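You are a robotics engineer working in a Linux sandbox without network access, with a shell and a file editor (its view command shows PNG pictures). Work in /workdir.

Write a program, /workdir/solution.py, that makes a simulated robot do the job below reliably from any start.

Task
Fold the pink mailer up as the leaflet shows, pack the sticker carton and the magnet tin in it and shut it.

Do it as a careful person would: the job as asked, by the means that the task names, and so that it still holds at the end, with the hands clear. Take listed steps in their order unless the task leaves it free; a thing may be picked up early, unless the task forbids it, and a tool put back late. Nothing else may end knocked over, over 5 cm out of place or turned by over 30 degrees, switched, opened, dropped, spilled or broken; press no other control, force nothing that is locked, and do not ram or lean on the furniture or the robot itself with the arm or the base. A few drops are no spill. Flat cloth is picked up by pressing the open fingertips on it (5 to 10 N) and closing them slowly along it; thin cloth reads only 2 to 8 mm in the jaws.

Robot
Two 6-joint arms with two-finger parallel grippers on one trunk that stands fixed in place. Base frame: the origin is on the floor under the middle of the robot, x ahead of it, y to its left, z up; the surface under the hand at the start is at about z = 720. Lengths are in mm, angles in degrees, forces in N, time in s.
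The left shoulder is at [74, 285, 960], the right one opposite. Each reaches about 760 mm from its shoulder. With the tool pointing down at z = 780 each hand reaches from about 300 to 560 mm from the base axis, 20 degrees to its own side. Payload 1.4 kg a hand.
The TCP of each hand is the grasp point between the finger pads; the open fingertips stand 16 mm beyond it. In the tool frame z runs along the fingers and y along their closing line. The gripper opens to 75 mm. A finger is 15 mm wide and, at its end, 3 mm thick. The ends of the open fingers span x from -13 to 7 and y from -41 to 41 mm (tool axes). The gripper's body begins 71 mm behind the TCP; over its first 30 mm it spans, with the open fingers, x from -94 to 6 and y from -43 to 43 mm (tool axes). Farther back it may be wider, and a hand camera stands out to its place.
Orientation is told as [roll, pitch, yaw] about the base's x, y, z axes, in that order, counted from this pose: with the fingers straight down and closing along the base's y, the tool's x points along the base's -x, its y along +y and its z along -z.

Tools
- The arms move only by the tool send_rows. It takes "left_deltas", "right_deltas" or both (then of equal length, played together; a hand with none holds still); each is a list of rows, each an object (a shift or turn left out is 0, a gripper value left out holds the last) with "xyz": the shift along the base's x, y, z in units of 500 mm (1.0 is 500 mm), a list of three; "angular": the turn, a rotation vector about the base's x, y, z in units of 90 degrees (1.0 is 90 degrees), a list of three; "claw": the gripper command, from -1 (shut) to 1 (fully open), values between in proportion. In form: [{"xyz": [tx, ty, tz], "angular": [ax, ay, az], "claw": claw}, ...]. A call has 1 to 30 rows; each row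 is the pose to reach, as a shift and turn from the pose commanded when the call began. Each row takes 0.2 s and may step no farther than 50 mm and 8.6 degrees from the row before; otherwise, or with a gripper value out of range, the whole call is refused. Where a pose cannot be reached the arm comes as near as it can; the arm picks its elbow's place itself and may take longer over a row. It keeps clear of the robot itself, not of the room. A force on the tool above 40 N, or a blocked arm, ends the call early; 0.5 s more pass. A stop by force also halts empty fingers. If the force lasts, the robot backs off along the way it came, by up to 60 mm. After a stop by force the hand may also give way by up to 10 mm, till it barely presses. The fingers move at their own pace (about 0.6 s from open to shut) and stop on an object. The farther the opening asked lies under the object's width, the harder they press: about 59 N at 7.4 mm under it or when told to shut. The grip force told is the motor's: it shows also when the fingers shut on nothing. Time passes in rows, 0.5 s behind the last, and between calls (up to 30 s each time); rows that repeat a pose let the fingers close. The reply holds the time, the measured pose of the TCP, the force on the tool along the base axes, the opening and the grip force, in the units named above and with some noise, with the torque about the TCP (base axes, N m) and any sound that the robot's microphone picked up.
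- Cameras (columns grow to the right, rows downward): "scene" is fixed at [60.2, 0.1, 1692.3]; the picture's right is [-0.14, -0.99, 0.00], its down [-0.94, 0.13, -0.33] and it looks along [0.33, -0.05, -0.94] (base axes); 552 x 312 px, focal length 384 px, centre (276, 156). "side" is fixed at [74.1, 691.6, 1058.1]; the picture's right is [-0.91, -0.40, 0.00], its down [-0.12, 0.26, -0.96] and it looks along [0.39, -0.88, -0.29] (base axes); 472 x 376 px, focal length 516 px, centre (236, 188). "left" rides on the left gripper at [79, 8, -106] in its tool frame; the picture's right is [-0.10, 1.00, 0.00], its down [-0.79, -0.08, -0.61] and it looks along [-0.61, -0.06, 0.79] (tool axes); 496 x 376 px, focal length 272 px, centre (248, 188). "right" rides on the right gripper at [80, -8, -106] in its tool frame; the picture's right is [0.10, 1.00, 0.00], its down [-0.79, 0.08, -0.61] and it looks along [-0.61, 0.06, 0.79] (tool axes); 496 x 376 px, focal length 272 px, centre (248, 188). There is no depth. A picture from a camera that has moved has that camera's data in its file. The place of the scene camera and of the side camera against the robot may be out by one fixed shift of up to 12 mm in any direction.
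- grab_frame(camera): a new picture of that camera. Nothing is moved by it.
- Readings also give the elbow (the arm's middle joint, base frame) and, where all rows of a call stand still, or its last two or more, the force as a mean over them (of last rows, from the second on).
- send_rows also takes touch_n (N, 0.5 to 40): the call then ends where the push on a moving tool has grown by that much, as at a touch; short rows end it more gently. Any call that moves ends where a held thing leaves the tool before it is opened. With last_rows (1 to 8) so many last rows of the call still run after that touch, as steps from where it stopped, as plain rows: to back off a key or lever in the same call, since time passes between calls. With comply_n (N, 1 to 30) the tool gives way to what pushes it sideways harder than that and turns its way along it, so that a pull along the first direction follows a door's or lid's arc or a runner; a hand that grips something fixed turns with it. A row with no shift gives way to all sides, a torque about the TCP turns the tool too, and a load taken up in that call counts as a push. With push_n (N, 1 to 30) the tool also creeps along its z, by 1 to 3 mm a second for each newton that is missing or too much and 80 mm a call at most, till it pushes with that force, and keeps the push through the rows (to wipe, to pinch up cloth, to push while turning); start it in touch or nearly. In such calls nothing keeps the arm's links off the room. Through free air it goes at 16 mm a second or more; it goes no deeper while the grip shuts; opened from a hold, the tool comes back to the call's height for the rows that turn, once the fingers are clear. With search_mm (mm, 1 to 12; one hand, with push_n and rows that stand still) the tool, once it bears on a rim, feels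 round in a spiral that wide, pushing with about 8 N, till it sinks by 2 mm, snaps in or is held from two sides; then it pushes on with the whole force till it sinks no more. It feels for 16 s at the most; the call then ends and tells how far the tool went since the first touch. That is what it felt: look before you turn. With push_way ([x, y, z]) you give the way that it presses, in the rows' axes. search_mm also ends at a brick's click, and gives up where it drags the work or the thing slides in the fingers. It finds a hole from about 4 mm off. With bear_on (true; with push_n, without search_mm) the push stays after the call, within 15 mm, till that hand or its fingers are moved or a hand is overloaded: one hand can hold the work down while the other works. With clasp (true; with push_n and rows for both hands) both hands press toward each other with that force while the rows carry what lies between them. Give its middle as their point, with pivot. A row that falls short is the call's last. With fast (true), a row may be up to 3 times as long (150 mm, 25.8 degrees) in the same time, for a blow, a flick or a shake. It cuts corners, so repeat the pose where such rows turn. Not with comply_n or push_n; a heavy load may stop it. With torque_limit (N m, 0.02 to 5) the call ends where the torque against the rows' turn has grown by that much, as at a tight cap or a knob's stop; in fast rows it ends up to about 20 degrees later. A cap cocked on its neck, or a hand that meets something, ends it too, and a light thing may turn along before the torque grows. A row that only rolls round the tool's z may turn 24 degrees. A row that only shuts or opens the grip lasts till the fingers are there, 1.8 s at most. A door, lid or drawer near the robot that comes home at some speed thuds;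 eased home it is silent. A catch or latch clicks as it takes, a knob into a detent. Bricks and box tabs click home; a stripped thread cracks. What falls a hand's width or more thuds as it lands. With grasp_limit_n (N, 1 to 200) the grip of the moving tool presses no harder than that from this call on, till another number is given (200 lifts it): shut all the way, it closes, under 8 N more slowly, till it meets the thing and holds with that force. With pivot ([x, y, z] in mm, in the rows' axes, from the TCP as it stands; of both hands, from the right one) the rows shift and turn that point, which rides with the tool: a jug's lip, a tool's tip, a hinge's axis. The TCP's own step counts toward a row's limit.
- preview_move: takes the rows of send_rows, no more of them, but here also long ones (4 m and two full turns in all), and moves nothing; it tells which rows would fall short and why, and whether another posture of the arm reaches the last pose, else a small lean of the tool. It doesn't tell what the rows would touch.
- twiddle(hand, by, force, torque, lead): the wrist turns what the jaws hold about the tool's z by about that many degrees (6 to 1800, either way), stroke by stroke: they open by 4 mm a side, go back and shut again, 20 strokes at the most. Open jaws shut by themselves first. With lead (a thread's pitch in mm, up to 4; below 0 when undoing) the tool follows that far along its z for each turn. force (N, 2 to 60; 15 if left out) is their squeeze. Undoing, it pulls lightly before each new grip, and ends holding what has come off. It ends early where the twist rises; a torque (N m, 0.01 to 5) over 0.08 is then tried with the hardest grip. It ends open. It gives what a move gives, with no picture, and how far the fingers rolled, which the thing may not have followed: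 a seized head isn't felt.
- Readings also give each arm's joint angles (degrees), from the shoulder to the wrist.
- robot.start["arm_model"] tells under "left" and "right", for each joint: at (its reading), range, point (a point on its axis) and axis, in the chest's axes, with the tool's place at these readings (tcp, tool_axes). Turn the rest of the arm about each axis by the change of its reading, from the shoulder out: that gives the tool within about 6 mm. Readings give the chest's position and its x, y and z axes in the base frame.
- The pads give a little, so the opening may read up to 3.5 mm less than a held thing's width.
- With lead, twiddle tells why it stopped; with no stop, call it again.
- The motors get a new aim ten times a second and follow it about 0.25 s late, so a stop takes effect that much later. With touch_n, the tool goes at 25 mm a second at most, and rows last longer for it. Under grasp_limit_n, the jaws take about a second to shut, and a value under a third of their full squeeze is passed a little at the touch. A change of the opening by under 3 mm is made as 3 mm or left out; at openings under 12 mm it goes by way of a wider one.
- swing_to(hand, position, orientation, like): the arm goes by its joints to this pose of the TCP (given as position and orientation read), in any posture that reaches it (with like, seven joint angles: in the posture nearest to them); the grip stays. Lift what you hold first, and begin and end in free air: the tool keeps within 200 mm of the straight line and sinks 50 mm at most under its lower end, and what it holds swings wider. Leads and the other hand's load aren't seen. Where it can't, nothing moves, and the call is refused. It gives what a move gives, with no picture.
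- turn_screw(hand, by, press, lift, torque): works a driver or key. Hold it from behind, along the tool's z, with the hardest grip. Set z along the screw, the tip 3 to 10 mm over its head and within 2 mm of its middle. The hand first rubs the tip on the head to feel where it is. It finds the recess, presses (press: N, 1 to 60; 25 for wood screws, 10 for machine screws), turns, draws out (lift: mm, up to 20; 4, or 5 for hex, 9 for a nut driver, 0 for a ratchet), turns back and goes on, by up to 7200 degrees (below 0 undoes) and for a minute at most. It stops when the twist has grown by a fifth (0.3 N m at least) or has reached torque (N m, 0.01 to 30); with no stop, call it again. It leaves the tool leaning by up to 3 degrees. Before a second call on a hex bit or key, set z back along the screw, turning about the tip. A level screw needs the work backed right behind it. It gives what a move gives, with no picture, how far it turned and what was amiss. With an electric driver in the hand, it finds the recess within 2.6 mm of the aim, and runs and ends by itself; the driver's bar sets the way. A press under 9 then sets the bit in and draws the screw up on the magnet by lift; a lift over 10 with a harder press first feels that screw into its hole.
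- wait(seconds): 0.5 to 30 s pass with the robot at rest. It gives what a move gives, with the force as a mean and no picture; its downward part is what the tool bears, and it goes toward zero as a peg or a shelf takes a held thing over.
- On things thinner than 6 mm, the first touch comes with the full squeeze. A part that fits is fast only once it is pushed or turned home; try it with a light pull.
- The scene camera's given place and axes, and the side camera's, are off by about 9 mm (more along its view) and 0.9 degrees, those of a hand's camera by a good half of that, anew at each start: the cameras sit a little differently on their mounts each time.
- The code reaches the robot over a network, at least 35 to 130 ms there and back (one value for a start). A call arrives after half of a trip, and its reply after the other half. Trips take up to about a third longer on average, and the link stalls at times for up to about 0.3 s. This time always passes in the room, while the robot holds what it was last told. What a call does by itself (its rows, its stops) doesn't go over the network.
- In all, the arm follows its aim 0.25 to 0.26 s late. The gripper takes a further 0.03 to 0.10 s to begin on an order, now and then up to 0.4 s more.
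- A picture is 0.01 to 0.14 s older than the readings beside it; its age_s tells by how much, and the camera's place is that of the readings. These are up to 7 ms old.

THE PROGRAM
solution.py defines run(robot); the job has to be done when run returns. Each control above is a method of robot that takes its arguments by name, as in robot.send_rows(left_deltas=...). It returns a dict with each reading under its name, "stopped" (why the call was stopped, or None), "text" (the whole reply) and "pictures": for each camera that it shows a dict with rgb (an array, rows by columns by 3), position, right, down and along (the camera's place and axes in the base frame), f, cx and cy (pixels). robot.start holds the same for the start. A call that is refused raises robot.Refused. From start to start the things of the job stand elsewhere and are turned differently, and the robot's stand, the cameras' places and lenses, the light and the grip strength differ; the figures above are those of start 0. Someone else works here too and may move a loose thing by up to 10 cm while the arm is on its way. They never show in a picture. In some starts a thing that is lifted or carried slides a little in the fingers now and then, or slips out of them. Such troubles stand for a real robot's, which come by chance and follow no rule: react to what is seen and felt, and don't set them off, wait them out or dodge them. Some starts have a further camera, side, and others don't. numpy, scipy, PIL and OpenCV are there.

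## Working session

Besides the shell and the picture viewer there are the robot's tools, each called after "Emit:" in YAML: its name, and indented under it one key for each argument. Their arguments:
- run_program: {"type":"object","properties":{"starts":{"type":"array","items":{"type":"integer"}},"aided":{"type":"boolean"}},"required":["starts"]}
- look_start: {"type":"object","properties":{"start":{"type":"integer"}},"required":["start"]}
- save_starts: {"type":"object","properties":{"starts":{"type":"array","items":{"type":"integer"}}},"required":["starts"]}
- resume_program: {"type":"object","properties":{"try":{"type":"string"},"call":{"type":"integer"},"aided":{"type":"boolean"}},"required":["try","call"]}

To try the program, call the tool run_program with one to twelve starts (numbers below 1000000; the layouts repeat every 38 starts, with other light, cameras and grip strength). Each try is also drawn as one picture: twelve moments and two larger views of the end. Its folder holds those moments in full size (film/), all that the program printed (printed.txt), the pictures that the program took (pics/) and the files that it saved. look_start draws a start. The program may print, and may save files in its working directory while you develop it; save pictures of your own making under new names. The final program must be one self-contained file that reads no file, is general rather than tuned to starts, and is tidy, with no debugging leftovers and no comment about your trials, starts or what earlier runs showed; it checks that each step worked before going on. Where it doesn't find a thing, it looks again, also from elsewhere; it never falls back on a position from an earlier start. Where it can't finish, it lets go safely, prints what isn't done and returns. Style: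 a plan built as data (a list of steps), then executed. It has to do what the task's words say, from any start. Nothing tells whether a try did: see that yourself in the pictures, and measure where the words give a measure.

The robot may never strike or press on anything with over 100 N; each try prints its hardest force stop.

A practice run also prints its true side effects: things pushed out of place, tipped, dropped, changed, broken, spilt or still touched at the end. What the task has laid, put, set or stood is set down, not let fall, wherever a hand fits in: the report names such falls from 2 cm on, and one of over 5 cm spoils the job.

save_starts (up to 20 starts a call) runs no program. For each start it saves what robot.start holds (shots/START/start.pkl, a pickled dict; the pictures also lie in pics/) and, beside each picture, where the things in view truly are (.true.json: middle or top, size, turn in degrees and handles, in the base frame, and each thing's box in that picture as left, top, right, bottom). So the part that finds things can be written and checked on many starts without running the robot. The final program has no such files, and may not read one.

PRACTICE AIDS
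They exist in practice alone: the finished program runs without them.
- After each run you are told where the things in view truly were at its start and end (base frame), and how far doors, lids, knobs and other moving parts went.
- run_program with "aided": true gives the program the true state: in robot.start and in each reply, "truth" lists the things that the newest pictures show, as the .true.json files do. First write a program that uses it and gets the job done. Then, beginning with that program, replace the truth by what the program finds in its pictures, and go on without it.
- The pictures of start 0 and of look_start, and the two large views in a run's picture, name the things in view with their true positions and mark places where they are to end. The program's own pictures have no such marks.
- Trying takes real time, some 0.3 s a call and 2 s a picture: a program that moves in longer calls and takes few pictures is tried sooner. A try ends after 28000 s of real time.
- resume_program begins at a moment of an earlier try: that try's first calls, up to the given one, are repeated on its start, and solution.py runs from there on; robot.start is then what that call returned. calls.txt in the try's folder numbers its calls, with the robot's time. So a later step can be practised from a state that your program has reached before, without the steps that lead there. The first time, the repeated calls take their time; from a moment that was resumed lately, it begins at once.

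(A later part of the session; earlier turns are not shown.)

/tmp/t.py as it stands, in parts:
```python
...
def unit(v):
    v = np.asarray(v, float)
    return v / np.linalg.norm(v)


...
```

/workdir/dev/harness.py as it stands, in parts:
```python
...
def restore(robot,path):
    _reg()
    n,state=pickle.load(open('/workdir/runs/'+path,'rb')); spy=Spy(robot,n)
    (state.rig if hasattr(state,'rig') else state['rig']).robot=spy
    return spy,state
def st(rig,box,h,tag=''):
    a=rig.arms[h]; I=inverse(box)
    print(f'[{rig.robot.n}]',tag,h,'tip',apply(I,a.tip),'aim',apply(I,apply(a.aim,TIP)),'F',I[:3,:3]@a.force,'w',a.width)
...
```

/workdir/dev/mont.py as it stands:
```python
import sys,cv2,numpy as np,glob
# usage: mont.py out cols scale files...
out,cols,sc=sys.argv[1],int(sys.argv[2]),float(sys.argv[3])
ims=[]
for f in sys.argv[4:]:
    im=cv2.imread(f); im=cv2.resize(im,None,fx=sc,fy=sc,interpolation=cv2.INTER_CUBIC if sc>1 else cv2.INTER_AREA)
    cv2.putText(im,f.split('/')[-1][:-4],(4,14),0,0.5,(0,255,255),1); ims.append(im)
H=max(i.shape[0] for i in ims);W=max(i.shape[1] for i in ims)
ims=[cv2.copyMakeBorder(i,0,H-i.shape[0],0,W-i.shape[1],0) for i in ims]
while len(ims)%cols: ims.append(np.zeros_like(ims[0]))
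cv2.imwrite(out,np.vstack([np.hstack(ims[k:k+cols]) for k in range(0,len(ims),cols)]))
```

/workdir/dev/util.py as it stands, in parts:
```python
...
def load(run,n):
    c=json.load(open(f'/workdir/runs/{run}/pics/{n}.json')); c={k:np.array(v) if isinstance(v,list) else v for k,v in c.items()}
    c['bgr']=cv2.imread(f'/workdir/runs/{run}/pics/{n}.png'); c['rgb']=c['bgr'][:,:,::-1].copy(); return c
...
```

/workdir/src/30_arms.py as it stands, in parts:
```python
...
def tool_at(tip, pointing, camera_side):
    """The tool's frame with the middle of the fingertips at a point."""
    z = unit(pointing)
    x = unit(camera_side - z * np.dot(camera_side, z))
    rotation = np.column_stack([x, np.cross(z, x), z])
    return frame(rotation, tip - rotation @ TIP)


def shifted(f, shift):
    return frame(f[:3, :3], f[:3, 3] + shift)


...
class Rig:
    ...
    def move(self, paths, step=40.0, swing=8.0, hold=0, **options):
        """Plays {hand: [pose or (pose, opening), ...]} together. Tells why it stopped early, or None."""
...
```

```bash
cd /workdir && cat src/20_vision.py src/40_calibrate.py dev/harness.py dev/e4.py dev/e5.py dev/build.sh dev/util.py
```

```text
# ---------------------------------------------------------------- pictures

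MAP_SCALE, MAP_ORIGIN = 4.0, np.array([-240.0, -140.0])


def panel_map():
    """A picture of the flat blank that holds each panel's number, from 1."""
    numbers = np.zeros((int(440 * MAP_SCALE), int(480 * MAP_SCALE)), np.uint8)
    outlines = [(n, panel[3]) for n, panel in enumerate(PANELS.values(), 1)] + [(0, slot) for slot in SLOTS]
    for number, outline in outlines:
        cv2.fillPoly(numbers, [np.round((outline - MAP_ORIGIN) * MAP_SCALE).astype(np.int32)], number)
    return numbers


PANEL_MAP = panel_map()


def panel_at(xy):
    cells = np.round((xy - MAP_ORIGIN) * MAP_SCALE)
    cells = np.clip(np.nan_to_num(cells), 0, np.array(PANEL_MAP.shape[::-1]) - 1).astype(int)
    return PANEL_MAP[cells[..., 1], cells[..., 0]]


def cut_edges(spacing=3.0):
    """Points on the blank's cut edges: panel number, place and outward normal."""
    rows = []
    outlines = [(n, panel[3]) for n, panel in enumerate(PANELS.values(), 1)] + [(1, slot) for slot in SLOTS]
    for number, outline in outlines:
        corners = np.array(outline, float)
        for a, b in zip(corners, np.roll(corners, -1, 0)):
            count = int(round(np.linalg.norm(b - a) / spacing))
            for point in a + (b - a) * (np.arange(count)[:, None] + 0.5) / max(count, 1):
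                for normal in (unit([a[1] - b[1], b[0] - a[0]]) * sign for sign in (1, -1)):
                    if panel_at(point - 0.8 * normal) == number and panel_at(point + 0.8 * normal) == 0:
                        rows.append((number, *point, *normal))
    rows = np.array(rows)
    return rows[:, 0].astype(int), rows[:, 1:3], rows[:, 3:5]


EDGE_PANEL, EDGE_POINT, EDGE_NORMAL = cut_edges()


class Picture:
    """A picture with its camera, whose frame has x to the right, y down and z along the view."""

    def __init__(self, shot):
        self.rgb = np.asarray(shot["rgb"], np.float32)
        axes = np.column_stack([shot["right"], shot["down"], shot["along"]])
        self.camera = frame(Rotation.from_matrix(axes).as_matrix(), shot["position"])
        self.focal, self.centre = shot["f"], np.array([shot["cx"], shot["cy"]]) - 0.5
        self.pink = self.rgb @ np.float32([1, -2, 1])
        self.pinkness = cv2.GaussianBlur(self.pink, (0, 0), 1) / (cv2.GaussianBlur(self.rgb.sum(2), (0, 0), 1) + 60)
        self.free = np.ones(self.pink.shape, np.float32)

    def project(self, points, camera=None):
        local = apply(inverse(self.camera if camera is None else camera), points)
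        return self.centre + self.focal * local[..., :2] / np.maximum(local[..., 2:], 1.0)

    def ray(self, pixel):
        offset = (np.asarray(pixel, float) - self.centre) / self.focal
        return np.concatenate([offset, np.ones_like(offset[..., :1])], -1) @ self.camera[:3, :3].T

    def on_level(self, pixel, z):
        ray = self.ray(pixel)
        return self.camera[:3, 3] + ray * (z - self.camera[2, 3]) / ray[..., 2:]


def sample(image, pixels):
    pixels = np.clip(pixels, -50, 5000).astype(np.float32)
    if pixels.ndim == 2:
        return sample(image, pixels[:, None])[:, 0]
    return cv2.remap(image, pixels[..., 0], pixels[..., 1], cv2.INTER_LINEAR, borderValue=0)


def pink_level(picture):
    """The pinkness that parts the mailer from everything else."""
    values = picture.pinkness[picture.free > 0]
    return np.percentile(values, 98.5) - 0.055


def search_blank(picture, middle, reach, yaws, cell=4.0):
    """The flat blank's best place near a middle: (frame, share of its visible part that is pink, share visible)."""
    half = int(310 / cell)
    size = half + int(reach / cell)
    span = np.arange(-size, size + 1) * cell
    x, y = np.meshgrid(middle[0] + span, middle[1] + span)
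    pixels = picture.project(np.stack([x, y, np.full_like(x, TABLE_Z + CARD)], -1))
    pinkness, brightness = sample(picture.pinkness, pixels), sample(picture.rgb, pixels).sum(2)
    pink = (pinkness > pink_level(picture)) & (sample(picture.free, pixels) > 0.9)
    tinted = sample(picture.rgb, pixels) @ np.float32([1, 0, -1]) > 0.07 * brightness
    bare = ~pink & tinted & (sample(picture.free, pixels) > 0.9)
    evidence = pink.astype(np.float32) - bare.astype(np.float32)
    grid = np.stack(np.meshgrid(*[np.arange(-half, half + 1) * cell] * 2), -1)
    best = None
    for yaw in yaws:
        shape = (panel_at(grid @ turn(UP, yaw)[:2, :2]) > 0).astype(np.float32)
        pattern = 1.5 * shape - 0.5 * cv2.dilate(shape, np.ones((9, 9)))
        _, score, _, (column, row) = cv2.minMaxLoc(cv2.matchTemplate(evidence, pattern, cv2.TM_CCORR))
        if best is None or score > best[0]:
            best = (score, yaw, column, row, shape)
    _, yaw, column, row, shape = best
    window = np.s_[row:row + 2 * half + 1, column:column + 2 * half + 1]
    on_pink, on_bare = (shape * pink[window]).sum(), (shape * bare[window]).sum()
    place = on_table(middle[0] + span[column + half], middle[1] + span[row + half], yaw)
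    return place, on_pink / (on_pink + on_bare + 1), on_pink / shape.sum()


def find_steps(picture, pixels, normals, radius):
    """Along each normal, how far off the pink ends and how sharply (0 where it can't be seen)."""
    steps = np.arange(-radius - 2.5, radius + 3, 0.5)
    lines = pixels[:, None] + steps[None, :, None] * normals[:, None]
    profile = sample(picture.pink, lines)
    along = normals[:, None, ::-1] * [1, -1]
    profile = (profile + sample(picture.pink, lines + along) + sample(picture.pink, lines - along)) / 3
    kernel = np.float32([[0.5, 1, 1, 0.7, 0, -0.7, -1, -1, -0.5]]) / 3.2
    drop = cv2.filter2D(profile, -1, kernel)
    drop[cv2.erode(sample(picture.free, lines), np.ones((1, 9))) < 0.99] = 0
    weighted = drop * (1 - 0.3 * (steps / (radius + 2.5)) ** 2)
    peak = np.argmax(weighted[:, 4:-4], 1) + 4
    a, b, c = (drop[np.arange(len(peak)), peak + k] for k in (-1, 0, 1))
    offset = steps[peak] + 0.25 * np.clip((a - c) / np.minimum(a - 2 * b + c, -1e-3), -2, 2)
    return offset, np.where((b >= a) & (b >= c) & (a > 0) & (c > 0), b, 0)


def fit_flat(picture, place, radii=(12, 8, 5, 3, 2), slack=(4.0, 20.0), planar=False):
    """Fits the flat blank's outline, starting at a place: (frame, edge points that fit, their share)."""
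    points = np.column_stack([EDGE_POINT, np.full(len(EDGE_POINT), CARD)])
    beyond = points + np.column_stack([EDGE_NORMAL, np.zeros(len(points))])
    spread = np.repeat(slack, 3) * ([1e-3, 1e-3, 1, 1, 1, 1e-3] if planar else 1)
    x = np.zeros(6)

    def pixels_at(x, where):
        return picture.project(apply(place @ twist(x * spread), where))

    for radius in radii:
        pixels = pixels_at(x, points)
        tangents = pixels_at(x, points + np.cross(UP, beyond - points)) - pixels
        normals = tangents[:, ::-1] * [1, -1] / (np.linalg.norm(tangents, axis=1, keepdims=True) + 1e-9)
        normals *= np.sign(((pixels_at(x, beyond) - pixels) * normals).sum(1))[:, None]
        offset, strength = find_steps(picture, pixels, normals, radius)
        good = strength > max(8.0, 0.4 * np.percentile(strength, 95))
        if good.sum() < 20:
            return place, 0, 0.0
        found = pixels[good] + offset[good, None] * normals[good]

        def misfit(x):
            return np.concatenate([((pixels_at(x, points[good]) - found) * normals[good]).sum(1), 0.5 * x])

        result = least_squares(misfit, x, loss="cauchy", f_scale=max(0.7, radius / 4), max_nfev=12)
        x = result.x
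    fitting = int((np.abs(result.fun[:-6]) < 1.0).sum())
    return place @ twist(x * spread), fitting, fitting / max(1, (sample(picture.free, pixels) > 0.99).sum())


# A finger's sections, from its tip back: tool z, least and most tool x, thickness.
FINGER = np.array([(16, -5, 6.5, 2.5), (-4, -22, 6.5, 5), (-24, -38, 6.5, 12), (-40, -56, 6.5, 20), (-60, -92, 6.5, 28)])
GRIPPER_BODY = np.array([(x, y, z) for x in (-94, 7) for y in (-65, 65) for z in (-60, -72)], float)


def finger_section(section, side, width):
    z, x0, x1, thick = section
    return [(x, side * (width / 2 + y), z) for x in (x0, x1) for y in (0, thick)]


def hide_gripper(picture, tool, width, margin):
    """Marks the part of a picture that a gripper covers as not free."""
    parts = [GRIPPER_BODY] + [np.array(finger_section(a, side, width) + finger_section(b, side, width))
                              for a, b in zip(FINGER, FINGER[1:]) for side in (-1, 1)]
    covered = np.zeros(picture.free.shape, np.uint8)
    for part in parts:
        corners = np.clip(picture.project(apply(tool, part)), -2000, 2000)
        cv2.fillConvexPoly(covered, cv2.convexHull(corners.astype(np.int32)), 1)
    picture.free[cv2.dilate(covered, np.ones((2 * margin + 1,) * 2)) > 0] = 0


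FINGERTIP_MARK = np.array([5.3, 39.7, 16.0])


def find_fingertips(picture, tool):
    """The pixels of the two open fingers' foremost points, or None."""
    grey = cv2.GaussianBlur(picture.rgb.max(2), (0, 0), 0.7)
    found = []
    for side in (-1, 1):
        u, v = np.round(picture.project(apply(tool, FINGERTIP_MARK * [1, side, 1]))).astype(int)
        patch = cv2.resize(grey[v - 35:v + 60, u - 45:u + 45], None, fx=4, fy=4, interpolation=cv2.INTER_LINEAR)
        dark, light = np.percentile(patch[-60:], 15), np.percentile(patch[:120], 30)
        _, labels, stats, _ = cv2.connectedComponentsWithStats((patch < (dark + light) / 2).astype(np.uint8))
        if light < 1.6 * dark or len(stats) < 2:
            return None
        rows, columns = np.nonzero(labels == 1 + np.argmax(stats[1:, cv2.CC_STAT_AREA]))
        top = rows < rows.min() + 8
        if rows.min() < 8 or np.ptp(columns[top]) > 45:
            return None
        found.append(np.array([u - 45 + columns[top].mean() / 4 - 0.375, v - 35 + rows.min() / 4 - 0.5]))
    return np.array(found)

# ---------------------------------------------------------------- calibration

BLANK_MIDDLE = np.array([0.0, 60.0, CARD])
PARKED = {"left": tool_at(np.array([290.0, 380.0, 930.0]), -UP, (-1, 0, 0)),
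          "right": tool_at(np.array([290.0, -380.0, 930.0]), -UP, (-1, 0, 0))}


def viewpoints(arm, target):
    """Poses of different lean and roll from which the hand's camera looks at a point."""
    heading = np.degrees(np.arctan2(target[1] - 300 * arm.side, target[0] - 60))
    poses = []
    for lean, sway, roll in ((10, 0, 0), (5, 20, 55), (25, 20, -10), (25, -20, 10), (5, -20, -55)):
        for extra in range(0, 40, 5):
            rotation = spin(2, heading) @ spin(1, -lean - extra) @ spin(0, sway) @ TOOL_DOWN @ spin(2, roll)
            camera = target - rotation @ unit([-0.33, 0, 0.94]) * (270 + extra)
            pose = frame(rotation, camera - rotation @ arm.mount[:3, 3])
            if arm.margin(pose) > 10 and pose[0, 3] > 240:
                poses.append(pose)
                break
    return poses


def fit_arms(rig, views, tips, place):
    """Fits joint offsets, camera mounts and the blank's place to outline and fingertip sightings."""
    mounts = {name: arm.mount for name, arm in rig.arms.items()}
    spread = np.array([0.35, 0.35, 0.4, 2.5, 2.5, 2.5, 0.35, 0.35, 0.35, 4, 4, 4, 4, 4, 2.5])
    marks = FINGERTIP_MARK * [[1, -1, 1], [1, 1, 1]]

    def adopt(x):
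        for k, (name, arm) in enumerate(rig.arms.items()):
            part = x[15 * k:15 * k + 15] * spread
            arm.offsets, arm.mount, arm.shift = part[:6], mounts[name] @ twist(part[6:12]), np.zeros(3)
            usual = shifted(PARKED[name], (30, -180 * arm.side, 0))
            arm.shift = part[12:] - (arm.as_true(usual) - usual)[:3, 3]
        return place @ twist([0, 0, x[30], x[31], x[32], 0])

    def misfit(x):
        blank = adopt(x)
        errors = [x[:30]]
        for name, reading, picture, points, pixels in views:
            camera = rig.arms[name].as_true(reading) @ rig.arms[name].mount
            errors.append((picture.project(apply(blank, points), camera) - pixels).ravel() / 1.5)
        for name, (picture, pixels) in tips.items():
            errors.append((picture.project(marks, rig.arms[name].mount) - pixels).ravel() / 0.5)
        return np.concatenate(errors)

    result = least_squares(misfit, least_squares(misfit, np.zeros(33)).x, loss="soft_l1")
    return adopt(result.x), float(np.sqrt(np.mean(result.fun ** 2)))


def sight_blank(picture, guess):
    """Fits the flat blank in a picture whose camera may be some degrees off; None if it doesn't fit."""
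    rough, _, _ = search_blank(picture, guess[:2, 3], 70, yaw_of(guess) + np.arange(-9, 10, 3))
    fits = []
    for start, radii in ((rough, (16, 12, 8, 5, 3, 2)), (rough, (28, 20, 12, 8, 5, 3, 2)), (guess, (28, 20, 12, 8, 5, 3, 2))):
        fits.append(fit_flat(picture, start, radii))
        if fits[-1][2] > 0.6:
            break
    place, count, share = max(fits, key=lambda fit: fit[2])
    return place if share > 0.5 and count > 100 else None


def calibrate(rig, guess):
    """Looks at the flat blank from several sides with each hand; gives the blank's true place."""
    views, tips = [], {}
    for name, arm in rig.arms.items():
        sightings = []
        for pose in viewpoints(arm, apply(guess, BLANK_MIDDLE)):
            rig.move({name: [pose]}, hold=1)
            picture = rig.look(name)
            hide_gripper(picture, arm.pose, arm.width, 18)
            sightings.append(find_fingertips(picture, arm.pose))
            place = sight_blank(picture, guess)
            if place is not None:
                points = np.column_stack([EDGE_POINT, np.full(len(EDGE_POINT), CARD)])
                points = points[sample(picture.free, picture.project(apply(place, points))) > 0.99]
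                points = points[np.linspace(0, len(points) - 1, 12).astype(int)]
                views.append((name, arm.reading, picture, points, picture.project(apply(place, points))))
        sightings = [pixels for pixels in sightings if pixels is not None]
        if sum(view[0] == name for view in views) < 3 or not sightings:
            raise Trouble(f"the {name} camera does not make out the blank")
        tips[name] = (picture, np.median(sightings, 0))
        rig.move({name: [PARKED[name]]})
    place, misfit = fit_arms(rig, views, tips, guess)
    print("calibrated", len(views), round(misfit, 2), [(np.round(a.offsets, 1), np.round(a.mount[:3, 3], 1), np.round(a.shift, 1)) for a in rig.arms.values()])
    return place

# ================================================================ DEV HARNESS
import pickle, os, time, traceback
np.set_printoptions(suppress=True, linewidth=200, precision=1)
class Spy:
    def __init__(s, robot, n=0):
        s._r=robot; s.start=robot.start; s.n=n; s.log=[]; s.Refused=robot.Refused; s.truth=None; s.last=robot.start; s.verbose=False
    def __getattr__(s,name):
        f=getattr(s._r,name)
        def call(**k):
            r=f(**k); s.n+=1
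            if 'truth' in r: s.truth=r['truth']
            if 'time_s' in r: s.last=r
            s.log.append((s.n,name,k,r))
            if r.get('stopped'): print('   [%d] stopped: %s'%(s.n,r['stopped']))
            if 'time_s' in r:
                extra=[l for l in r['text'].split('\n') if not l.startswith(('time_s','left_','right_','chest','left joints','right joints','stopped'))]
                if extra: print('   [%d]'%s.n,extra)
            return r
        return call
def truth_angles(spy):
    T={t['name'].replace('pink mailer','').strip():t for t in (spy.truth or [])}
    sh=lambda n:''.join(w[0] for w in n.split())
    m=T.get('')
    return (f"box {m['centre']} yaw {m['yaw']} tilt {m['tilt']} " if m else '')+' '.join(f"{sh(n)}={t['now']:.0f}" for n,t in sorted(T.items()) if 'now' in t)
def _reg():
    import sys,types
    m=types.ModuleType('<run_path>'); m.__dict__.update(globals()); sys.modules['<run_path>']=m
def checkpoint(spy,state,tag):
    _reg()
    rig=state.rig if hasattr(state,'rig') else state['rig']
    r=rig.robot; rig.robot=None
    pickle.dump((spy.n,state),open(f'ck_{spy.n:04d}.pkl','wb')); rig.robot=r
    print(f'== checkpoint {spy.n} {tag} t={spy.last["time_s"]}')
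def restore(robot,path):
    _reg()
    n,state=pickle.load(open('/workdir/runs/'+path,'rb')); spy=Spy(robot,n)
    (state.rig if hasattr(state,'rig') else state['rig']).robot=spy
    return spy,state
def st(rig,box,h,tag=''):
    a=rig.arms[h]; I=inverse(box)
    print(f'[{rig.robot.n}]',tag,h,'tip',apply(I,a.tip),'aim',apply(I,apply(a.aim,TIP)),'F',I[:3,:3]@a.force,'w',a.width)
def snap(rig,tag='',cams=('scene',)):
    for c in cams: rig.robot.grab_frame(camera=c)
    print(f'[{rig.robot.n}]',tag,truth_angles(rig.robot))
def run(robot):
    spy=Spy(robot); rig=Rig(spy)
    rig.move({h:[PARKED[h]] for h in HANDS})
    p=rig.look('scene'); g,_,_=search_blank(p,(400,-50),330,np.arange(0,360,5),cell=6); g,_,_=fit_flat(p,g,(5,3,2),planar=True)
    box=calibrate(rig,g); print(box[:3,3],yaw_of(box),truth_angles(spy))
    checkpoint(spy,dict(rig=rig,box=box),'cal')
    B=lambda tip,z,x: box@tool_at(np.array(tip,float),z,np.array(x,float))
    for h,s in(('left',-1),('right',1)):
        for tip in([s*240,0,0],[s*30,0,0]):
            T=B(np.add(tip,[0,0,15]),(0,0,-1),(0,-1,0))
            rig.move({h:[(shifted(T,(0,0,60)),0),T]}); st(rig,box,h,'arrive')
            for k in range(3): rig.settle({h:T},0.3,1); st(rig,box,h,'settle')
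            rig.move({h:[shifted(rig.arms[h].aim,(0,0,-30))]},step=2,touch_n=5); st(rig,box,h,'touch')
            for k in range(4):
                rig.move({h:[shifted(rig.arms[h].aim,(0,0,-2))]},hold=2); st(rig,box,h,'press')
            rig.move({h:[shifted(T,(0,0,60))]}); st(rig,box,h,'up')
        rig.move({h:[PARKED[h]]})
    print(spy.log[-1][3]['text'])
def run(robot):
    spy,S=restore(robot,'007_start24/ck_0024.pkl'); rig,box=S['rig'],S['box']
    B=lambda tip,z,x: box@tool_at(np.array(tip,float),z,np.array(x,float))
    H=B((40,0,2),(-.1,0,-1),(0,-1,0))
    rig.move({'right':[(shifted(H,(0,0,80)),0),shifted(H,(0,0,10))]}); rig.move({'right':[shifted(H,(0,0,-25))]},step=8); st(rig,box,'right')
    def ang(tag=''):
        spy.grab_frame(camera='side'); T={t['name']:t for t in spy.truth}
        print('     ',spy.n,tag,T['pink mailer']['centre'],[(T[n]['now']) for n in('pink mailer left outer wall','pink mailer left wall top','pink mailer left inner wall') if n in T])
    w=30
    L=lambda x,z,t=.2: shifted(B((x,0,z),(t,0,-1),(0,-1,0)),box[:3,:3]@((w/2)*unit((1,0,t))))
    rig.move({'left':[(L(-226,50),w),L(-226,10)]}); rig.move({'left':[L(-226,-2)]},step=6)
    rig.move({'left':[L(-198,0)]},step=4); st(rig,box,'left'); ang()
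    rig.move({'left':[L(-198,15)]},step=4); st(rig,box,'left'); ang()
    rig.move({'left':[L(-193,35,.5)]},step=4); st(rig,box,'left'); ang()
    rig.move({'left':[L(-175,35,1)]},step=4); st(rig,box,'left'); ang()
    rig.move({'left':[L(-150,35,1)]},step=6); st(rig,box,'left'); ang()
    for a in (45,70,90,110,130):
        r=45; P=lambda a: L(-93-r*np.cos(np.radians(a))-2,r*np.sin(np.radians(a)),1.5)
        rig.move({'left':[P(a-20),P(a)]},step=8); ang(f'to {a}');st(rig,box,'left')
        rig.move({'left':[P(a-20),P(a-40)]},step=8); ang('released')
    spy.wait(seconds=10); ang('wait')
#!/bin/bash
# build.sh [experiment file]: dev build ; no argument: final build
cd /workdir
if [ -n "$1" ]; then cat src/*.py dev/harness.py $1 > solution.py; else cat src/*.py > solution.py; fi
python3 -c "import ast;ast.parse(open('solution.py').read())"
import numpy as np, pickle, cv2, time
from scipy.spatial.transform import Rotation as Rot
R0=np.diag([-1.,1,-1])
def rpy(o): return Rot.from_euler('xyz',o,degrees=True).as_matrix()@R0
def torpy(R): return Rot.from_matrix(R@R0).as_euler('xyz',degrees=True)
class B:
    def __init__(s,robot):
        s.r=robot; s.last=robot.start; s.log=[robot.start]
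        s.cmd={h:(np.array(s.last[h+'_position']),rpy(s.last[h+'_orientation'])) for h in('left','right')}
    def meas(s,h): return np.array(s.last[h+'_position']),rpy(s.last[h+'_orientation'])
    def go(s,step=40,show=True,**kw):
        tg={h:kw.pop(h) for h in('left','right') if h in kw}
        n=1
        for h,t in tg.items():
            p,R=s.cmd[h]; Rt=t[1] if np.ndim(t[1])==2 else rpy(t[1])
            n=max(n,int(np.ceil(np.linalg.norm(np.array(t[0])-p)/step)),int(np.ceil(np.degrees(Rot.from_matrix(Rt@R.T).magnitude())/8)))
        n=min(n,30)
        for h,t in tg.items():
            p,R=s.cmd[h]; Rt=t[1] if np.ndim(t[1])==2 else rpy(t[1])
            rv=Rot.from_matrix(Rt@R.T).as_rotvec(degrees=True); d=np.array(t[0])-p
            rows=[dict(xyz=(d*k/n/500).tolist(),angular=(rv*k/n/90).tolist()) for k in range(1,n+1)]
            if len(t)>2:
                for r in rows:r['claw']=t[2]
            kw[h+'_deltas']=rows; s.cmd[h]=(np.array(t[0],float),Rt)
        t0=time.time()
        s.last=s.r.send_rows(**kw); s.log.append(s.last)
        if show:
            for h in tg: print(h,'cmd',np.round(s.cmd[h][0],1),np.round(torpy(s.cmd[h][1]),1),'got',s.last[h+'_position'],s.last[h+'_orientation'],'F',s.last[h+'_ft_force'],'w',s.last[h+'_width'],'t',s.last['time_s'],s.last['stopped'],list(s.last.get('pictures',{})))
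        return s.last
    def pic(s,c):
        r=s.r.grab_frame(camera=c); s.log.append(r); return r
    def save(s): pickle.dump(s.log,open('log.pkl','wb'))
import json
def load(run,n):
    c=json.load(open(f'/workdir/runs/{run}/pics/{n}.json')); c={k:np.array(v) if isinstance(v,list) else v for k,v in c.items()}
    c['bgr']=cv2.imread(f'/workdir/runs/{run}/pics/{n}.png'); c['rgb']=c['bgr'][:,:,::-1].copy(); return c
def proj(c,P):
    d=P-c['position']; z=d@c['along']
    return np.stack([c['cx']+c['f']*(d@c['right'])/z,c['cy']+c['f']*(d@c['down'])/z],-1)
def plane(c,o,u,v,ur,vr,s,grid=10):
    U,V=np.meshgrid(np.arange(ur[0],ur[1],1/s),np.arange(vr[0],vr[1],1/s))
    px=proj(c,o+U[...,None]*u+V[...,None]*v).astype(np.float32)
    im=cv2.remap(c['bgr'],px[...,0]-.5,px[...,1]-.5,cv2.INTER_CUBIC)
    if grid:
      ov=im.copy()
      for a in range(int(np.ceil(ur[0]/grid))*grid,ur[1],grid):
        cv2.line(ov,(int((a-ur[0])*s),0),(int((a-ur[0])*s),im.shape[0]),(255,0,0) if a%50==0 else (0,170,0),1)
      for a in range(int(np.ceil(vr[0]/grid))*grid,vr[1],grid):
        cv2.line(ov,(0,int((a-vr[0])*s)),(im.shape[1],int((a-vr[0])*s)),(255,0,0) if a%50==0 else (0,170,0),1)
      im=cv2.addWeighted(im,.7,ov,.3,0)
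    return im
```

View /workdir/runs/010_start24/film.png

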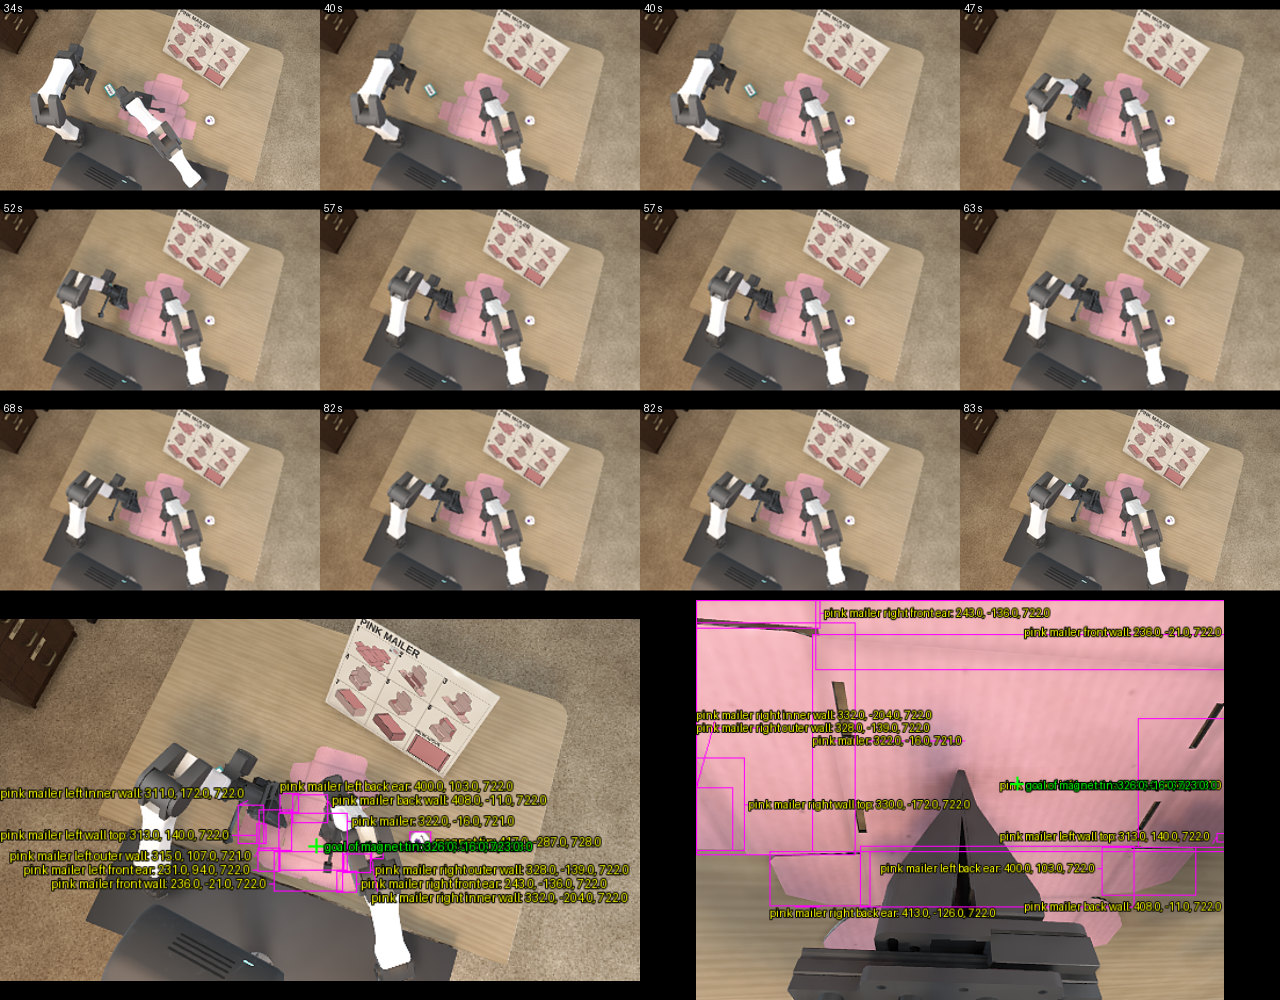

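```bash
cd /workdir && ls v/ && python3 -c "
import json
d=json.load(open('shots/24/pics/000_scene.true.json')) if False else None
import glob
f=glob.glob('shots/24/**/*scene*.true.json',recursive=True)[0]
for t in json.load(open(f)): print(t)
"
```

```text
all0.png
all1.png
all2.png
all3.png
m.png
m2.png
s0_left.png
s0_right.png
s0_scene.png
s0_side.png
time_s
things
```

```bash
cd /workdir && python3 -c "
import json,glob
f=glob.glob('shots/24/**/*scene*.true.json',recursive=True)[0]
for t in json.load(open(f))['things']: print(t)
"; ls runs/004_start24/pics runs/003_start24/pics | head -60
```

```text
{'name': 'pink mailer', 'centre': [320.0, -9.0, 721.0], 'size': [186.0, 113.0, 3.0], 'yaw': -87.0, 'tilt': 0, 'foot_top_z': [720.0, 723.0], 'box': [238, 166, 303, 216]}
{'name': 'sticker carton', 'centre': [391.0, 304.0, 728.0], 'size': [75.0, 48.0, 17.0], 'yaw': 54.0, 'tilt': 0, 'foot_top_z': [720.0, 737.0], 'box': [185, 137, 201, 153]}
{'name': 'pink mailer inside', 'top': [324.0, -9.0, 723.0], 'size': [142.0, 86.0], 'yaw': -87.0}
{'name': 'magnet tin', 'centre': [417.0, -287.0, 728.0], 'size': [54.0, 54.0, 17.0], 'yaw': 41.0, 'tilt': 0, 'foot_top_z': [720.0, 737.0], 'box': [353, 183, 371, 200]}
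{'name': 'pink mailer left outer wall', 'centre': [314.0, 114.0, 721.0], 'moves': 'turns', 'axis': [1.0, 0.05, 0.0], 'pivot': [315.0, 84.0, 721.0], 'now': -0.0, 'shut_open': [90.0, 0.0], 'box': [221, 161, 249, 199]}
{'name': 'pink mailer left wall top', 'centre': [312.0, 147.0, 721.0], 'moves': 'turns', 'axis': [1.0, 0.05, 0.0], 'pivot': [312.0, 143.0, 721.0], 'now': 0.0, 'shut_open': [90.0, 0.0], 'box': [219, 162, 232, 193]}
{'name': 'pink mailer left inner wall', 'centre': [310.0, 179.0, 721.0], 'handles': [[309.0, 200.0, 721.0]], 'moves': 'turns', 'axis': [1.0, 0.05, 0.0], 'pivot': [312.0, 150.0, 721.0], 'now': 0.0, 'shut_open': [90.0, 0.0], 'box': [203, 158, 230, 192]}
{'name': 'pink mailer left back ear', 'centre': [399.0, 110.0, 721.0], 'handles': [[394.0, 129.0, 721.0]], 'moves': 'turns', 'axis': [1.0, 0.05, 0.0], 'pivot': [402.0, 85.0, 721.0], 'now': 0.0, 'shut_open': [90.0, 0.0], 'box': [238, 149, 255, 166]}
{'name': 'pink mailer left front ear', 'centre': [230.0, 101.0, 721.0], 'handles': [[232.0, 121.0, 721.0]], 'moves': 'turns', 'axis': [1.0, 0.05, 0.0], 'pivot': [229.0, 76.0, 721.0], 'now': -0.0, 'shut_open': [90.0, 0.0], 'box': [220, 196, 239, 216]}
{'name': 'pink mailer back wall', 'centre': [406.0, -5.0, 721.0], 'moves': 'turns', 'axis': [0.05, -1.0, 0.0], 'pivot': [377.0, -6.0, 721.0], 'now': -0.0, 'shut_open': [90.0, 0.0], 'box': [250, 150, 307, 182]}
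{'name': 'pink mailer front wall', 'centre': [235.0, -14.0, 721.0], 'moves': 'turns', 'axis': [-0.05, 1.0, 0.0], 'pivot': [264.0, -12.0, 721.0], 'now': 0.0, 'shut_open': [90.0, 0.0], 'box': [233, 199, 293, 233]}
{'name': 'pink mailer left lid wing', 'centre': [486.0, 103.0, 721.0], 'handles': [[496.0, 124.0, 721.0]], 'moves': 'turns', 'axis': [1.0, 0.05, 0.0], 'pivot': [484.0, 82.0, 721.0], 'now': 0.0, 'shut_open': [90.0, 0.0], 'box': [250, 123, 267, 150]}
{'name': 'pink mailer lid', 'centre': [490.0, 0.0, 721.0], 'moves': 'turns', 'axis': [0.05, -1.0, 0.0], 'pivot': [435.0, -3.0, 721.0], 'now': -0.0, 'shut_open': [90.0, 0.0], 'box': [258, 121, 314, 165]}
{'name': 'pink mailer right outer wall', 'centre': [327.0, -132.0, 721.0], 'moves': 'turns', 'axis': [-1.0, -0.05, 0.0], 'pivot': [325.0, -102.0, 721.0], 'now': -0.0, 'shut_open': [90.0, 0.0], 'box': [294, 183, 321, 222]}
{'name': 'pink mailer right back ear', 'centre': [411.0, -119.0, 721.0], 'handles': [[408.0, -139.0, 721.0]], 'moves': 'turns', 'axis': [-1.0, -0.05, 0.0], 'pivot': [411.0, -94.0, 721.0], 'now': 0.0, 'shut_open': [90.0, 0.0], 'box': [303, 166, 321, 186]}
{'name': 'pink mailer right front ear', 'centre': [242.0, -128.0, 721.0], 'handles': [[247.0, -148.0, 721.0]], 'moves': 'turns', 'axis': [-1.0, -0.05, 0.0], 'pivot': [238.0, -103.0, 721.0], 'now': -0.0, 'shut_open': [90.0, 0.0], 'box': [288, 216, 308, 235]}
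runs/003_start24/pics:
000_left.json
000_left.png
000_right.json
000_right.png
000_scene.json
000_scene.png
000_side.json
000_side.png
002_scene.json
002_scene.png
004_left.json
004_left.png
006_left.json
006_left.png
008_left.json
008_left.png
011_left.json
011_left.png
013_left.json
013_left.png
015_left.json
015_left.png
018_right.json
018_right.png
019_side.json
019_side.png
020_left.json
020_left.png

runs/004_start24/pics:
000_left.json
000_left.png
000_right.json
000_right.png
000_scene.json
000_scene.png
000_side.json
000_side.png
003_left.json
003_left.png
005_left.json
005_left.png
008_left.json
008_left.png
012_left.json
012_left.png
013_side.json
013_side.png
015_left.json
015_left.png
017_left.json
017_left.png
018_right.json
018_right.png
021_left.json
021_left.png
022_side.json
022_side.png
024_left.json
```

```bash
cd /workdir && ls runs/003_start24/pics/*.png runs/004_start24/pics/*.png runs/005*/pics/*.png | wc -l; python3 dev/mont.py v/m.png 6 0.42 runs/003_start24/pics/0*_left.png runs/003_start24/pics/0*_right.png runs/004_start24/pics/0*_left.png runs/004_start24/pics/0*_right.png; ls runs/003_start24/pics/0*_left.png runs/003_start24/pics/0*_right.png runs/004_start24/pics/0*_left.png runs/004_start24/pics/0*_right.png
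```

```text
150
runs/003_start24/pics/000_left.png
runs/003_start24/pics/000_right.png
runs/003_start24/pics/004_left.png
runs/003_start24/pics/006_left.png
runs/003_start24/pics/008_left.png
runs/003_start24/pics/011_left.png
runs/003_start24/pics/013_left.png
runs/003_start24/pics/015_left.png
runs/003_start24/pics/018_right.png
runs/003_start24/pics/020_left.png
runs/004_start24/pics/000_left.png
runs/004_start24/pics/000_right.png
runs/004_start24/pics/003_left.png
runs/004_start24/pics/005_left.png
runs/004_start24/pics/008_left.png
runs/004_start24/pics/012_left.png
runs/004_start24/pics/015_left.png
runs/004_start24/pics/017_left.png
runs/004_start24/pics/018_right.png
runs/004_start24/pics/021_left.png
runs/004_start24/pics/024_left.png
```

View /workdir/v/m.png

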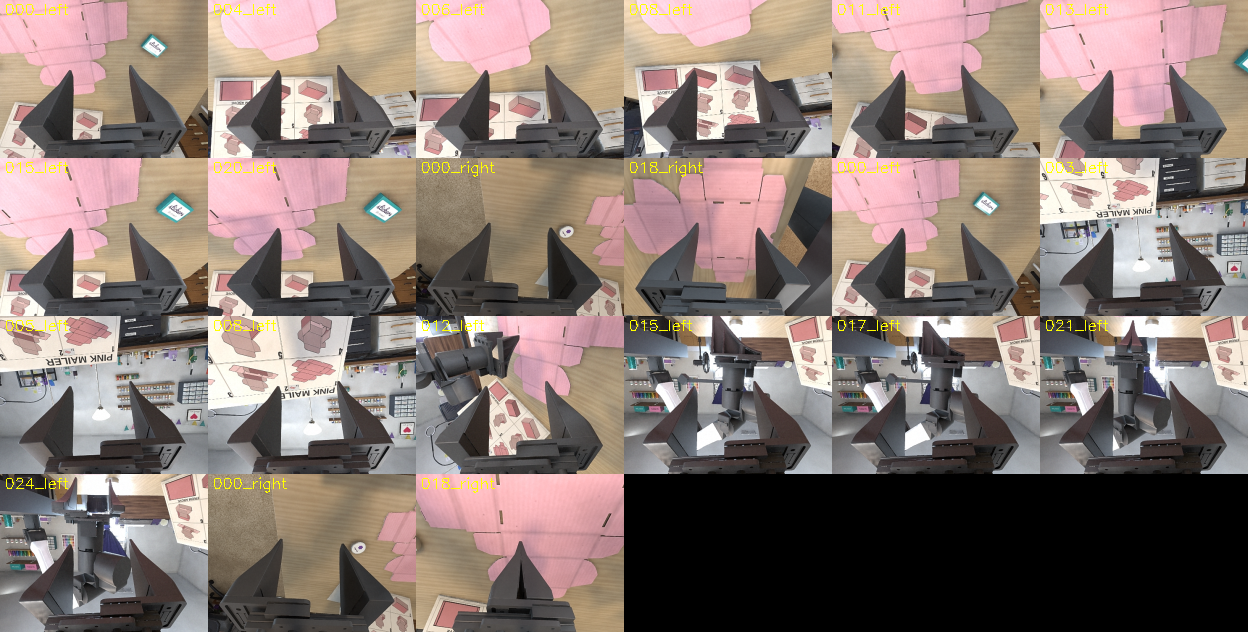

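```bash
cd /workdir && python3 -c "
import cv2,numpy as np
ims=[cv2.rotate(cv2.imread(f),cv2.ROTATE_180) for f in ['runs/003_start24/pics/008_left.png','runs/004_start24/pics/008_left.png']]
s=cv2.imread('runs/003_start24/pics/002_scene.png')[0:150,270:440]
s=cv2.resize(s,None,fx=5,fy=5,interpolation=cv2.INTER_CUBIC)
a=np.vstack(ims)
h=a.shape[0]; s=cv2.copyMakeBorder(s,0,h-s.shape[0],0,0,cv2.BORDER_CONSTANT)
cv2.imwrite('v/m.png',np.hstack([a,s]))
"
```

```text
(no output)
```

View /workdir/v/m.png

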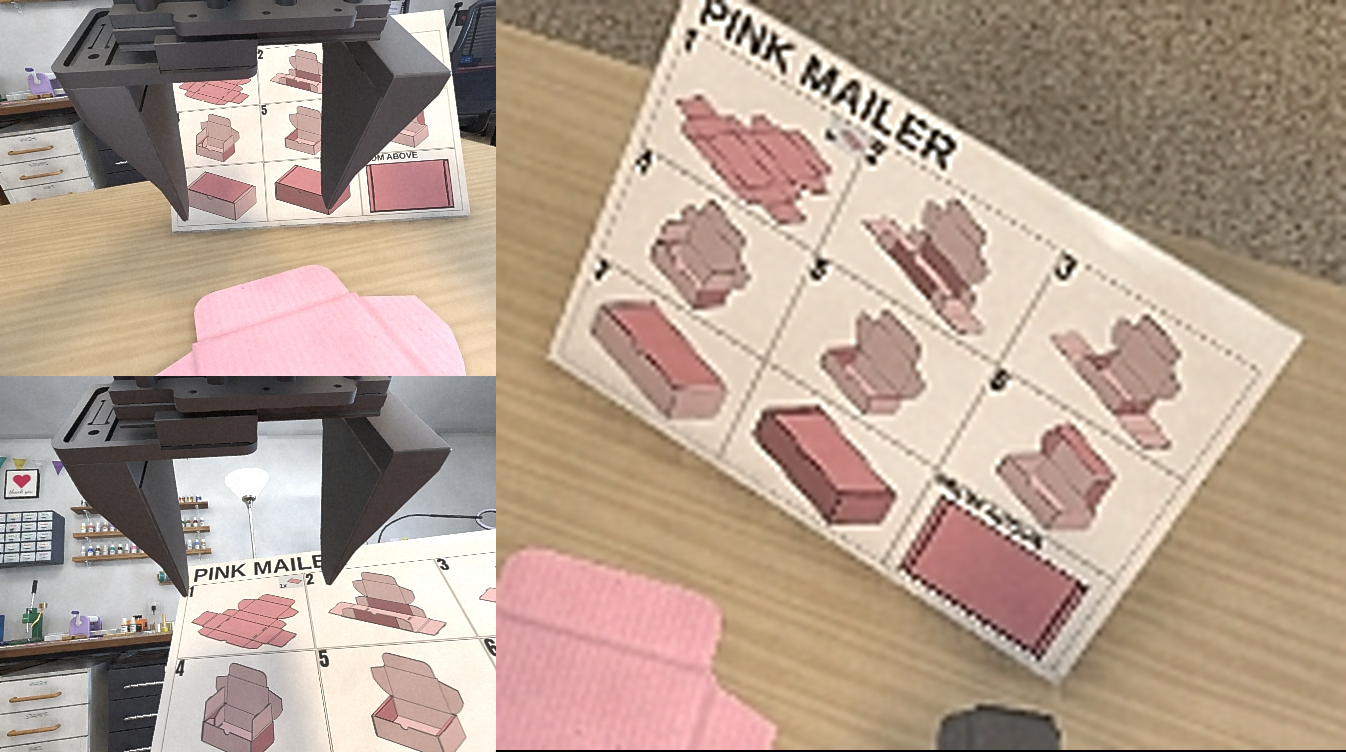

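```bash
cd /workdir && cat > dev/e6.py <<'EOF'
def run(robot):
    spy,S=restore(robot,'007_start24/ck_0024.pkl'); rig,box=S['rig'],S['box']
    B=lambda tip,z,x: box@tool_at(np.array(tip,float),z,np.array(x,float))
    H=B((70,35,2),(-.2,0,-1),(1,0,0))
    rig.move({'right':[(shifted(H,(0,0,80)),0),shifted(H,(0,0,10))]}); rig.move({'right':[shifted(H,(0,0,-25))]},step=8); st(rig,box,'right')
    print('truth in send_rows:', 'truth' in spy.log[-1][3])
    def ang(tag=''):
        spy.grab_frame(camera='side'); T={t['name']:t for t in spy.truth}
        print('     ',spy.n,tag,T['pink mailer']['centre'],T['pink mailer']['tilt'],[(T[n]['now']) for n in('pink mailer front wall','pink mailer left front ear','pink mailer right front ear') if n in T])
    w=30
    def L(y,z,t=0.03):
        return shifted(B((-60,y,z),(.1,t,-1),(-1,0,0)),box[:3,:3]@((w/2)*unit((0,1,t))))
    def A(a,r,t=0.03): return L(-56.5-r*np.cos(np.radians(a)),r*np.sin(np.radians(a))-1,t)
    rig.move({'left':[(L(-124,60),w),L(-124,10)]}); rig.move({'left':[L(-124,-2)]},step=6); st(rig,box,'left')
    rig.move({'left':[A(0,42)]},step=4); st(rig,box,'left'); ang()
    rig.move({'left':[A(10,42),A(20,42),A(30,42)]},step=4); st(rig,box,'left'); ang()
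    rig.move({'left':[A(40,42,.1),A(50,42,.2)]},step=4); st(rig,box,'left'); ang()
    rig.move({'left':[A(60,42,.3)]},step=4); st(rig,box,'left'); ang()
    for a in (70,90,110,130,150):
        t=lambda a: np.tan(np.radians(np.clip(a-45,15,50)))
        rig.move({'left':[A(b,42,t(b)) for b in (a-20,a)]},step=8); ang(f'to {a}');st(rig,box,'left')
        rig.move({'left':[A(b,42,t(b)) for b in range(a-20,max(15,a-90),-20)]},step=8); ang('released'); st(rig,box,'left')
    spy.wait(seconds=10); ang('wait')
EOF
dev/build.sh dev/e6.py
```

```text
(no output)
```

Emit:
resume_program:
  try: "007_start24"
  call: 24
  aided: true

```text
start 24: the program ran to its end; ended at 86 s after 34 calls; force stops 0; side effects: order box is still touched; picture: runs/011_start24/film.png
truly, at the start (base frame, mm): pink mailer middle [320.0, -9.0, 721.0], turned -87.0 degrees; sticker carton middle [391.0, 304.0, 728.0], turned 54.0 degrees; pink mailer inside top [324.0, -9.0, 723.0], turned -87.0 degrees; magnet tin middle [417.0, -287.0, 728.0], turned 41.0 degrees; pink mailer left outer wall middle [314.0, 114.0, 721.0], turned to -0.0 degrees (shut 90.0, open 0.0); pink mailer left wall top middle [312.0, 147.0, 721.0], turned to 0.0 degrees (shut 90.0, open 0.0); pink mailer left inner wall middle [310.0, 179.0, 721.0], turned to 0.0 degrees (shut 90.0, open 0.0); pink mailer left back ear middle [399.0, 110.0, 721.0], turned to 0.0 degrees (shut 90.0, open 0.0); pink mailer left front ear middle [230.0, 101.0, 721.0], turned to -0.0 degrees (shut 90.0, open 0.0); pink mailer back wall middle [406.0, -5.0, 721.0], turned to -0.0 degrees (shut 90.0, open 0.0); pink mailer front wall middle [235.0, -14.0, 721.0], turned to 0.0 degrees (shut 90.0, open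 0.0); pink mailer left lid wing middle [486.0, 103.0, 721.0], turned to 0.0 degrees (shut 90.0, open 0.0); pink mailer lid middle [490.0, 0.0, 721.0], turned to -0.0 degrees (shut 90.0, open 0.0); pink mailer right outer wall middle [327.0, -132.0, 721.0], turned to -0.0 degrees (shut 90.0, open 0.0); pink mailer right back ear middle [411.0, -119.0, 721.0], turned to 0.0 degrees (shut 90.0, open 0.0); pink mailer right front ear middle [242.0, -128.0, 721.0], turned to -0.0 degrees (shut 90.0, open 0.0)
truly, at the end (base frame, mm): pink mailer middle [320.0, -9.0, 721.0], turned -87.0 degrees; sticker carton middle [391.0, 304.0, 728.0], turned 54.0 degrees; pink mailer inside top [324.0, -9.0, 723.0], turned -87.0 degrees; magnet tin middle [417.0, -287.0, 728.0], turned 41.0 degrees; pink mailer right back ear middle [411.0, -119.0, 721.0], turned to 0.0 degrees (shut 90.0, open 0.0); pink mailer right outer wall middle [327.0, -132.0, 721.0], turned to 0.0 degrees (shut 90.0, open 0.0); pink mailer back wall middle [407.0, -4.0, 721.0], turned to 0.0 degrees (shut 90.0, open 0.0); pink mailer right wall top middle [329.0, -164.0, 722.0], turned to -0.0 degrees (shut 90.0, open 0.0); pink mailer right inner wall middle [331.0, -197.0, 722.0], turned to -0.0 degrees (shut 90.0, open 0.0); pink mailer right front ear middle [242.0, -128.0, 721.0], turned to 0.0 degrees (shut 90.0, open 0.0); pink mailer left front ear middle [230.0, 101.0, 722.0], turned to -0.0 degrees (shut 90.0, open 0.0); pink mailer right lid wing middle [497.0, -103.0, 721.0], turned to 0.0 degrees (shut 90.0, open 0.0); pink mailer left outer wall middle [314.0, 114.0, 722.0], turned to -0.0 degrees (shut 90.0, open 0.0); pink mailer front wall middle [235.0, -13.0, 722.0], turned to -0.0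 degrees (shut 90.0, open 0.0); pink mailer lid middle [491.0, 0.0, 722.0], turned to -0.0 degrees (shut 90.0, open 0.0); pink mailer left wall top middle [312.0, 147.0, 722.0], turned to -0.0 degrees (shut 90.0, open 0.0)
truly, parts that move: pink mailer left outer wall turns from 90 (shut) to 0 (open) degrees: -0 at the start, -0 to -0 on the way, -0 at the end; pink mailer left wall top turns from 90 (shut) to 0 (open) degrees: 0 at the start, 0 to 0 on the way, -0 at the end; pink mailer left inner wall turns from 90 (shut) to 0 (open) degrees: 0 at the start, 0 to 0 on the way, 0 at the end; pink mailer left back ear turns from 90 (shut) to 0 (open) degrees: 0 at the start, 0 to 0 on the way, 0 at the end; pink mailer left front ear turns from 90 (shut) to 0 (open) degrees: -0 at the start, -0 to -0 on the way, -0 at the end; pink mailer back wall turns from 90 (shut) to 0 (open) degrees: -0 at the start, -0 to -0 on the way, 0 at the end; pink mailer front wall turns from 90 (shut) to 0 (open) degrees: 0 at the start, 0 to 0 on the way, -0 at the end; pink mailer left lid wing turns from 90 (shut) to 0 (open) degrees: 0 at the start, 0 to 0 on the way, 0 at the end
6.8  2.1] aim [ 70.  35. -23.] F [ 3.2 -5.6 16.1] w 0.0
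truth in send_rows: True
   [27] ["left hand out of reach, approached as far as the arm can: row 11 (row 11: the arm would meet the robot's body; short by 7.0 mm and 2.0 degrees)"]
   [28] ["left hand out of reach, approached as far as the arm can: row 2 (row 2: the arm would meet the robot's body; short by 8.0 mm and 0.0 degrees)"]
[28]  left tip [-93.  -98.   72.4] aim [ -60.  -109.    -1.6] F [ 0.6 -0.4  1.3] w 30.1
[29]  left tip [-92.5 -72.3  72.8] aim [-60.  -83.5  -0.6] F [-1.6 -2.5 -0.5] w 30.1
      30  [320.0, -9.0, 721.0] 0 [-0.0, -0.0, 0.0]
[31]  left tip [-94.6 -67.6  90.8] aim [-60.  -77.9  20.4] F [-0.2  0.  -1.5] w 30.1
      32  [320.0, -9.0, 721.0] 0 [-0.0, -0.0, 0.0]
[33]  left tip [-94.3 -59.1 105. ] aim [-60.  -68.8  34.1] F [ 3.9  1.4 -1. ] w 30.1
      34  [320.0, -9.0, 721.0] 0 [-0.0, -0.0, 0.0]
[35]  left tip [-93.6 -53.3 110.4] aim [-60.  -63.1  39.7] F [ 0.8  1.7 -0.8] w 30.1
      36  [320.0, -9.0, 721.0] 0 [-0.0, -0.0, 0.0]
      38 to 70 [320.0, -9.0, 721.0] 0 [-0.0, -0.0, 0.0]
[38]  left tip [-94.4 -46.7 115.7] aim [-60.  -57.3  44.8] F [ 2.7  1.1 -0.5] w 30.1
      40 released [320.0, -9.0, 721.0] 0 [-0.0, -0.0, 0.0]
[40]  left tip [-92.6 -66.5  98.6] aim [-60.  -78.4  23.9] F [0.3 1.3 1.5] w 30.1
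      42 to 90 [320.0, -9.0, 721.0] 0 [-0.0, -0.0, 0.0]
[42]  left tip [-95.  -35.9 123.9] aim [-60.  -45.9  51.6] F [-3.5  0.4  0.4] w 30.1
      44 released [320.0, -9.0, 721.0] 0 [-0.0, -0.0, 0.0]
[44]  left tip [-92.1 -67.3  98.1] aim [-60.  -78.4  23.9] F [-2.7 -0.3  0.7] w 30.1
      46 to 110 [320.0, -9.0, 721.0] 0 [-0.0, -0.0, 0.0]
[46]  left tip [-94.  -23.1 122.2] aim [-60.  -32.5  50. ] F [-0.9 -0.4  0.5] w 30.1
      48 released [320.0, -9.0, 721.0] 0 [-0.0, -0.0, 0.0]
[48]  left tip [-92.6 -66.9  97.9] aim [-60.  -78.4  23.9] F [0.3 0.1 2.8] w 30.1
      50 to 130 [320.0, -9.0, 721.0] 0 [-0.0, -0.0, 0.0]
[50]  left tip [-92.9  -8.8 116. ] aim [-60.  -19.9  42.7] F [ 1.4 -0.4  1.7] w 30.1
      52 released [320.0, -9.0, 721.0] 0 [-0.0, -0.0, 0.0]
[52]  left tip [-92.2 -59.  107.7] aim [-60.  -69.   35.1] F [-1.7 -1.   0.2] w 30.1
      54 to 150 [320.0, -9.0, 721.0] 0 [-0.0, -0.0, 0.0]
[54]  left tip [-92.9  -0.5 105.1] aim [-60.  -10.5  31.5] F [ 2.7 -0.7  0.3] w 30.1
      56 released [320.0, -9.0, 721.0] 0 [-0.0, -0.0, 0.0]
[56]  left tip [-92.  -46.7 117. ] aim [-60.  -57.3  44.8] F [-0.4 -0.5  1. ] w 30.1
      58 wait [320.0, -9.0, 721.0] 0 [-0.0, -0.0, 0.0]
```

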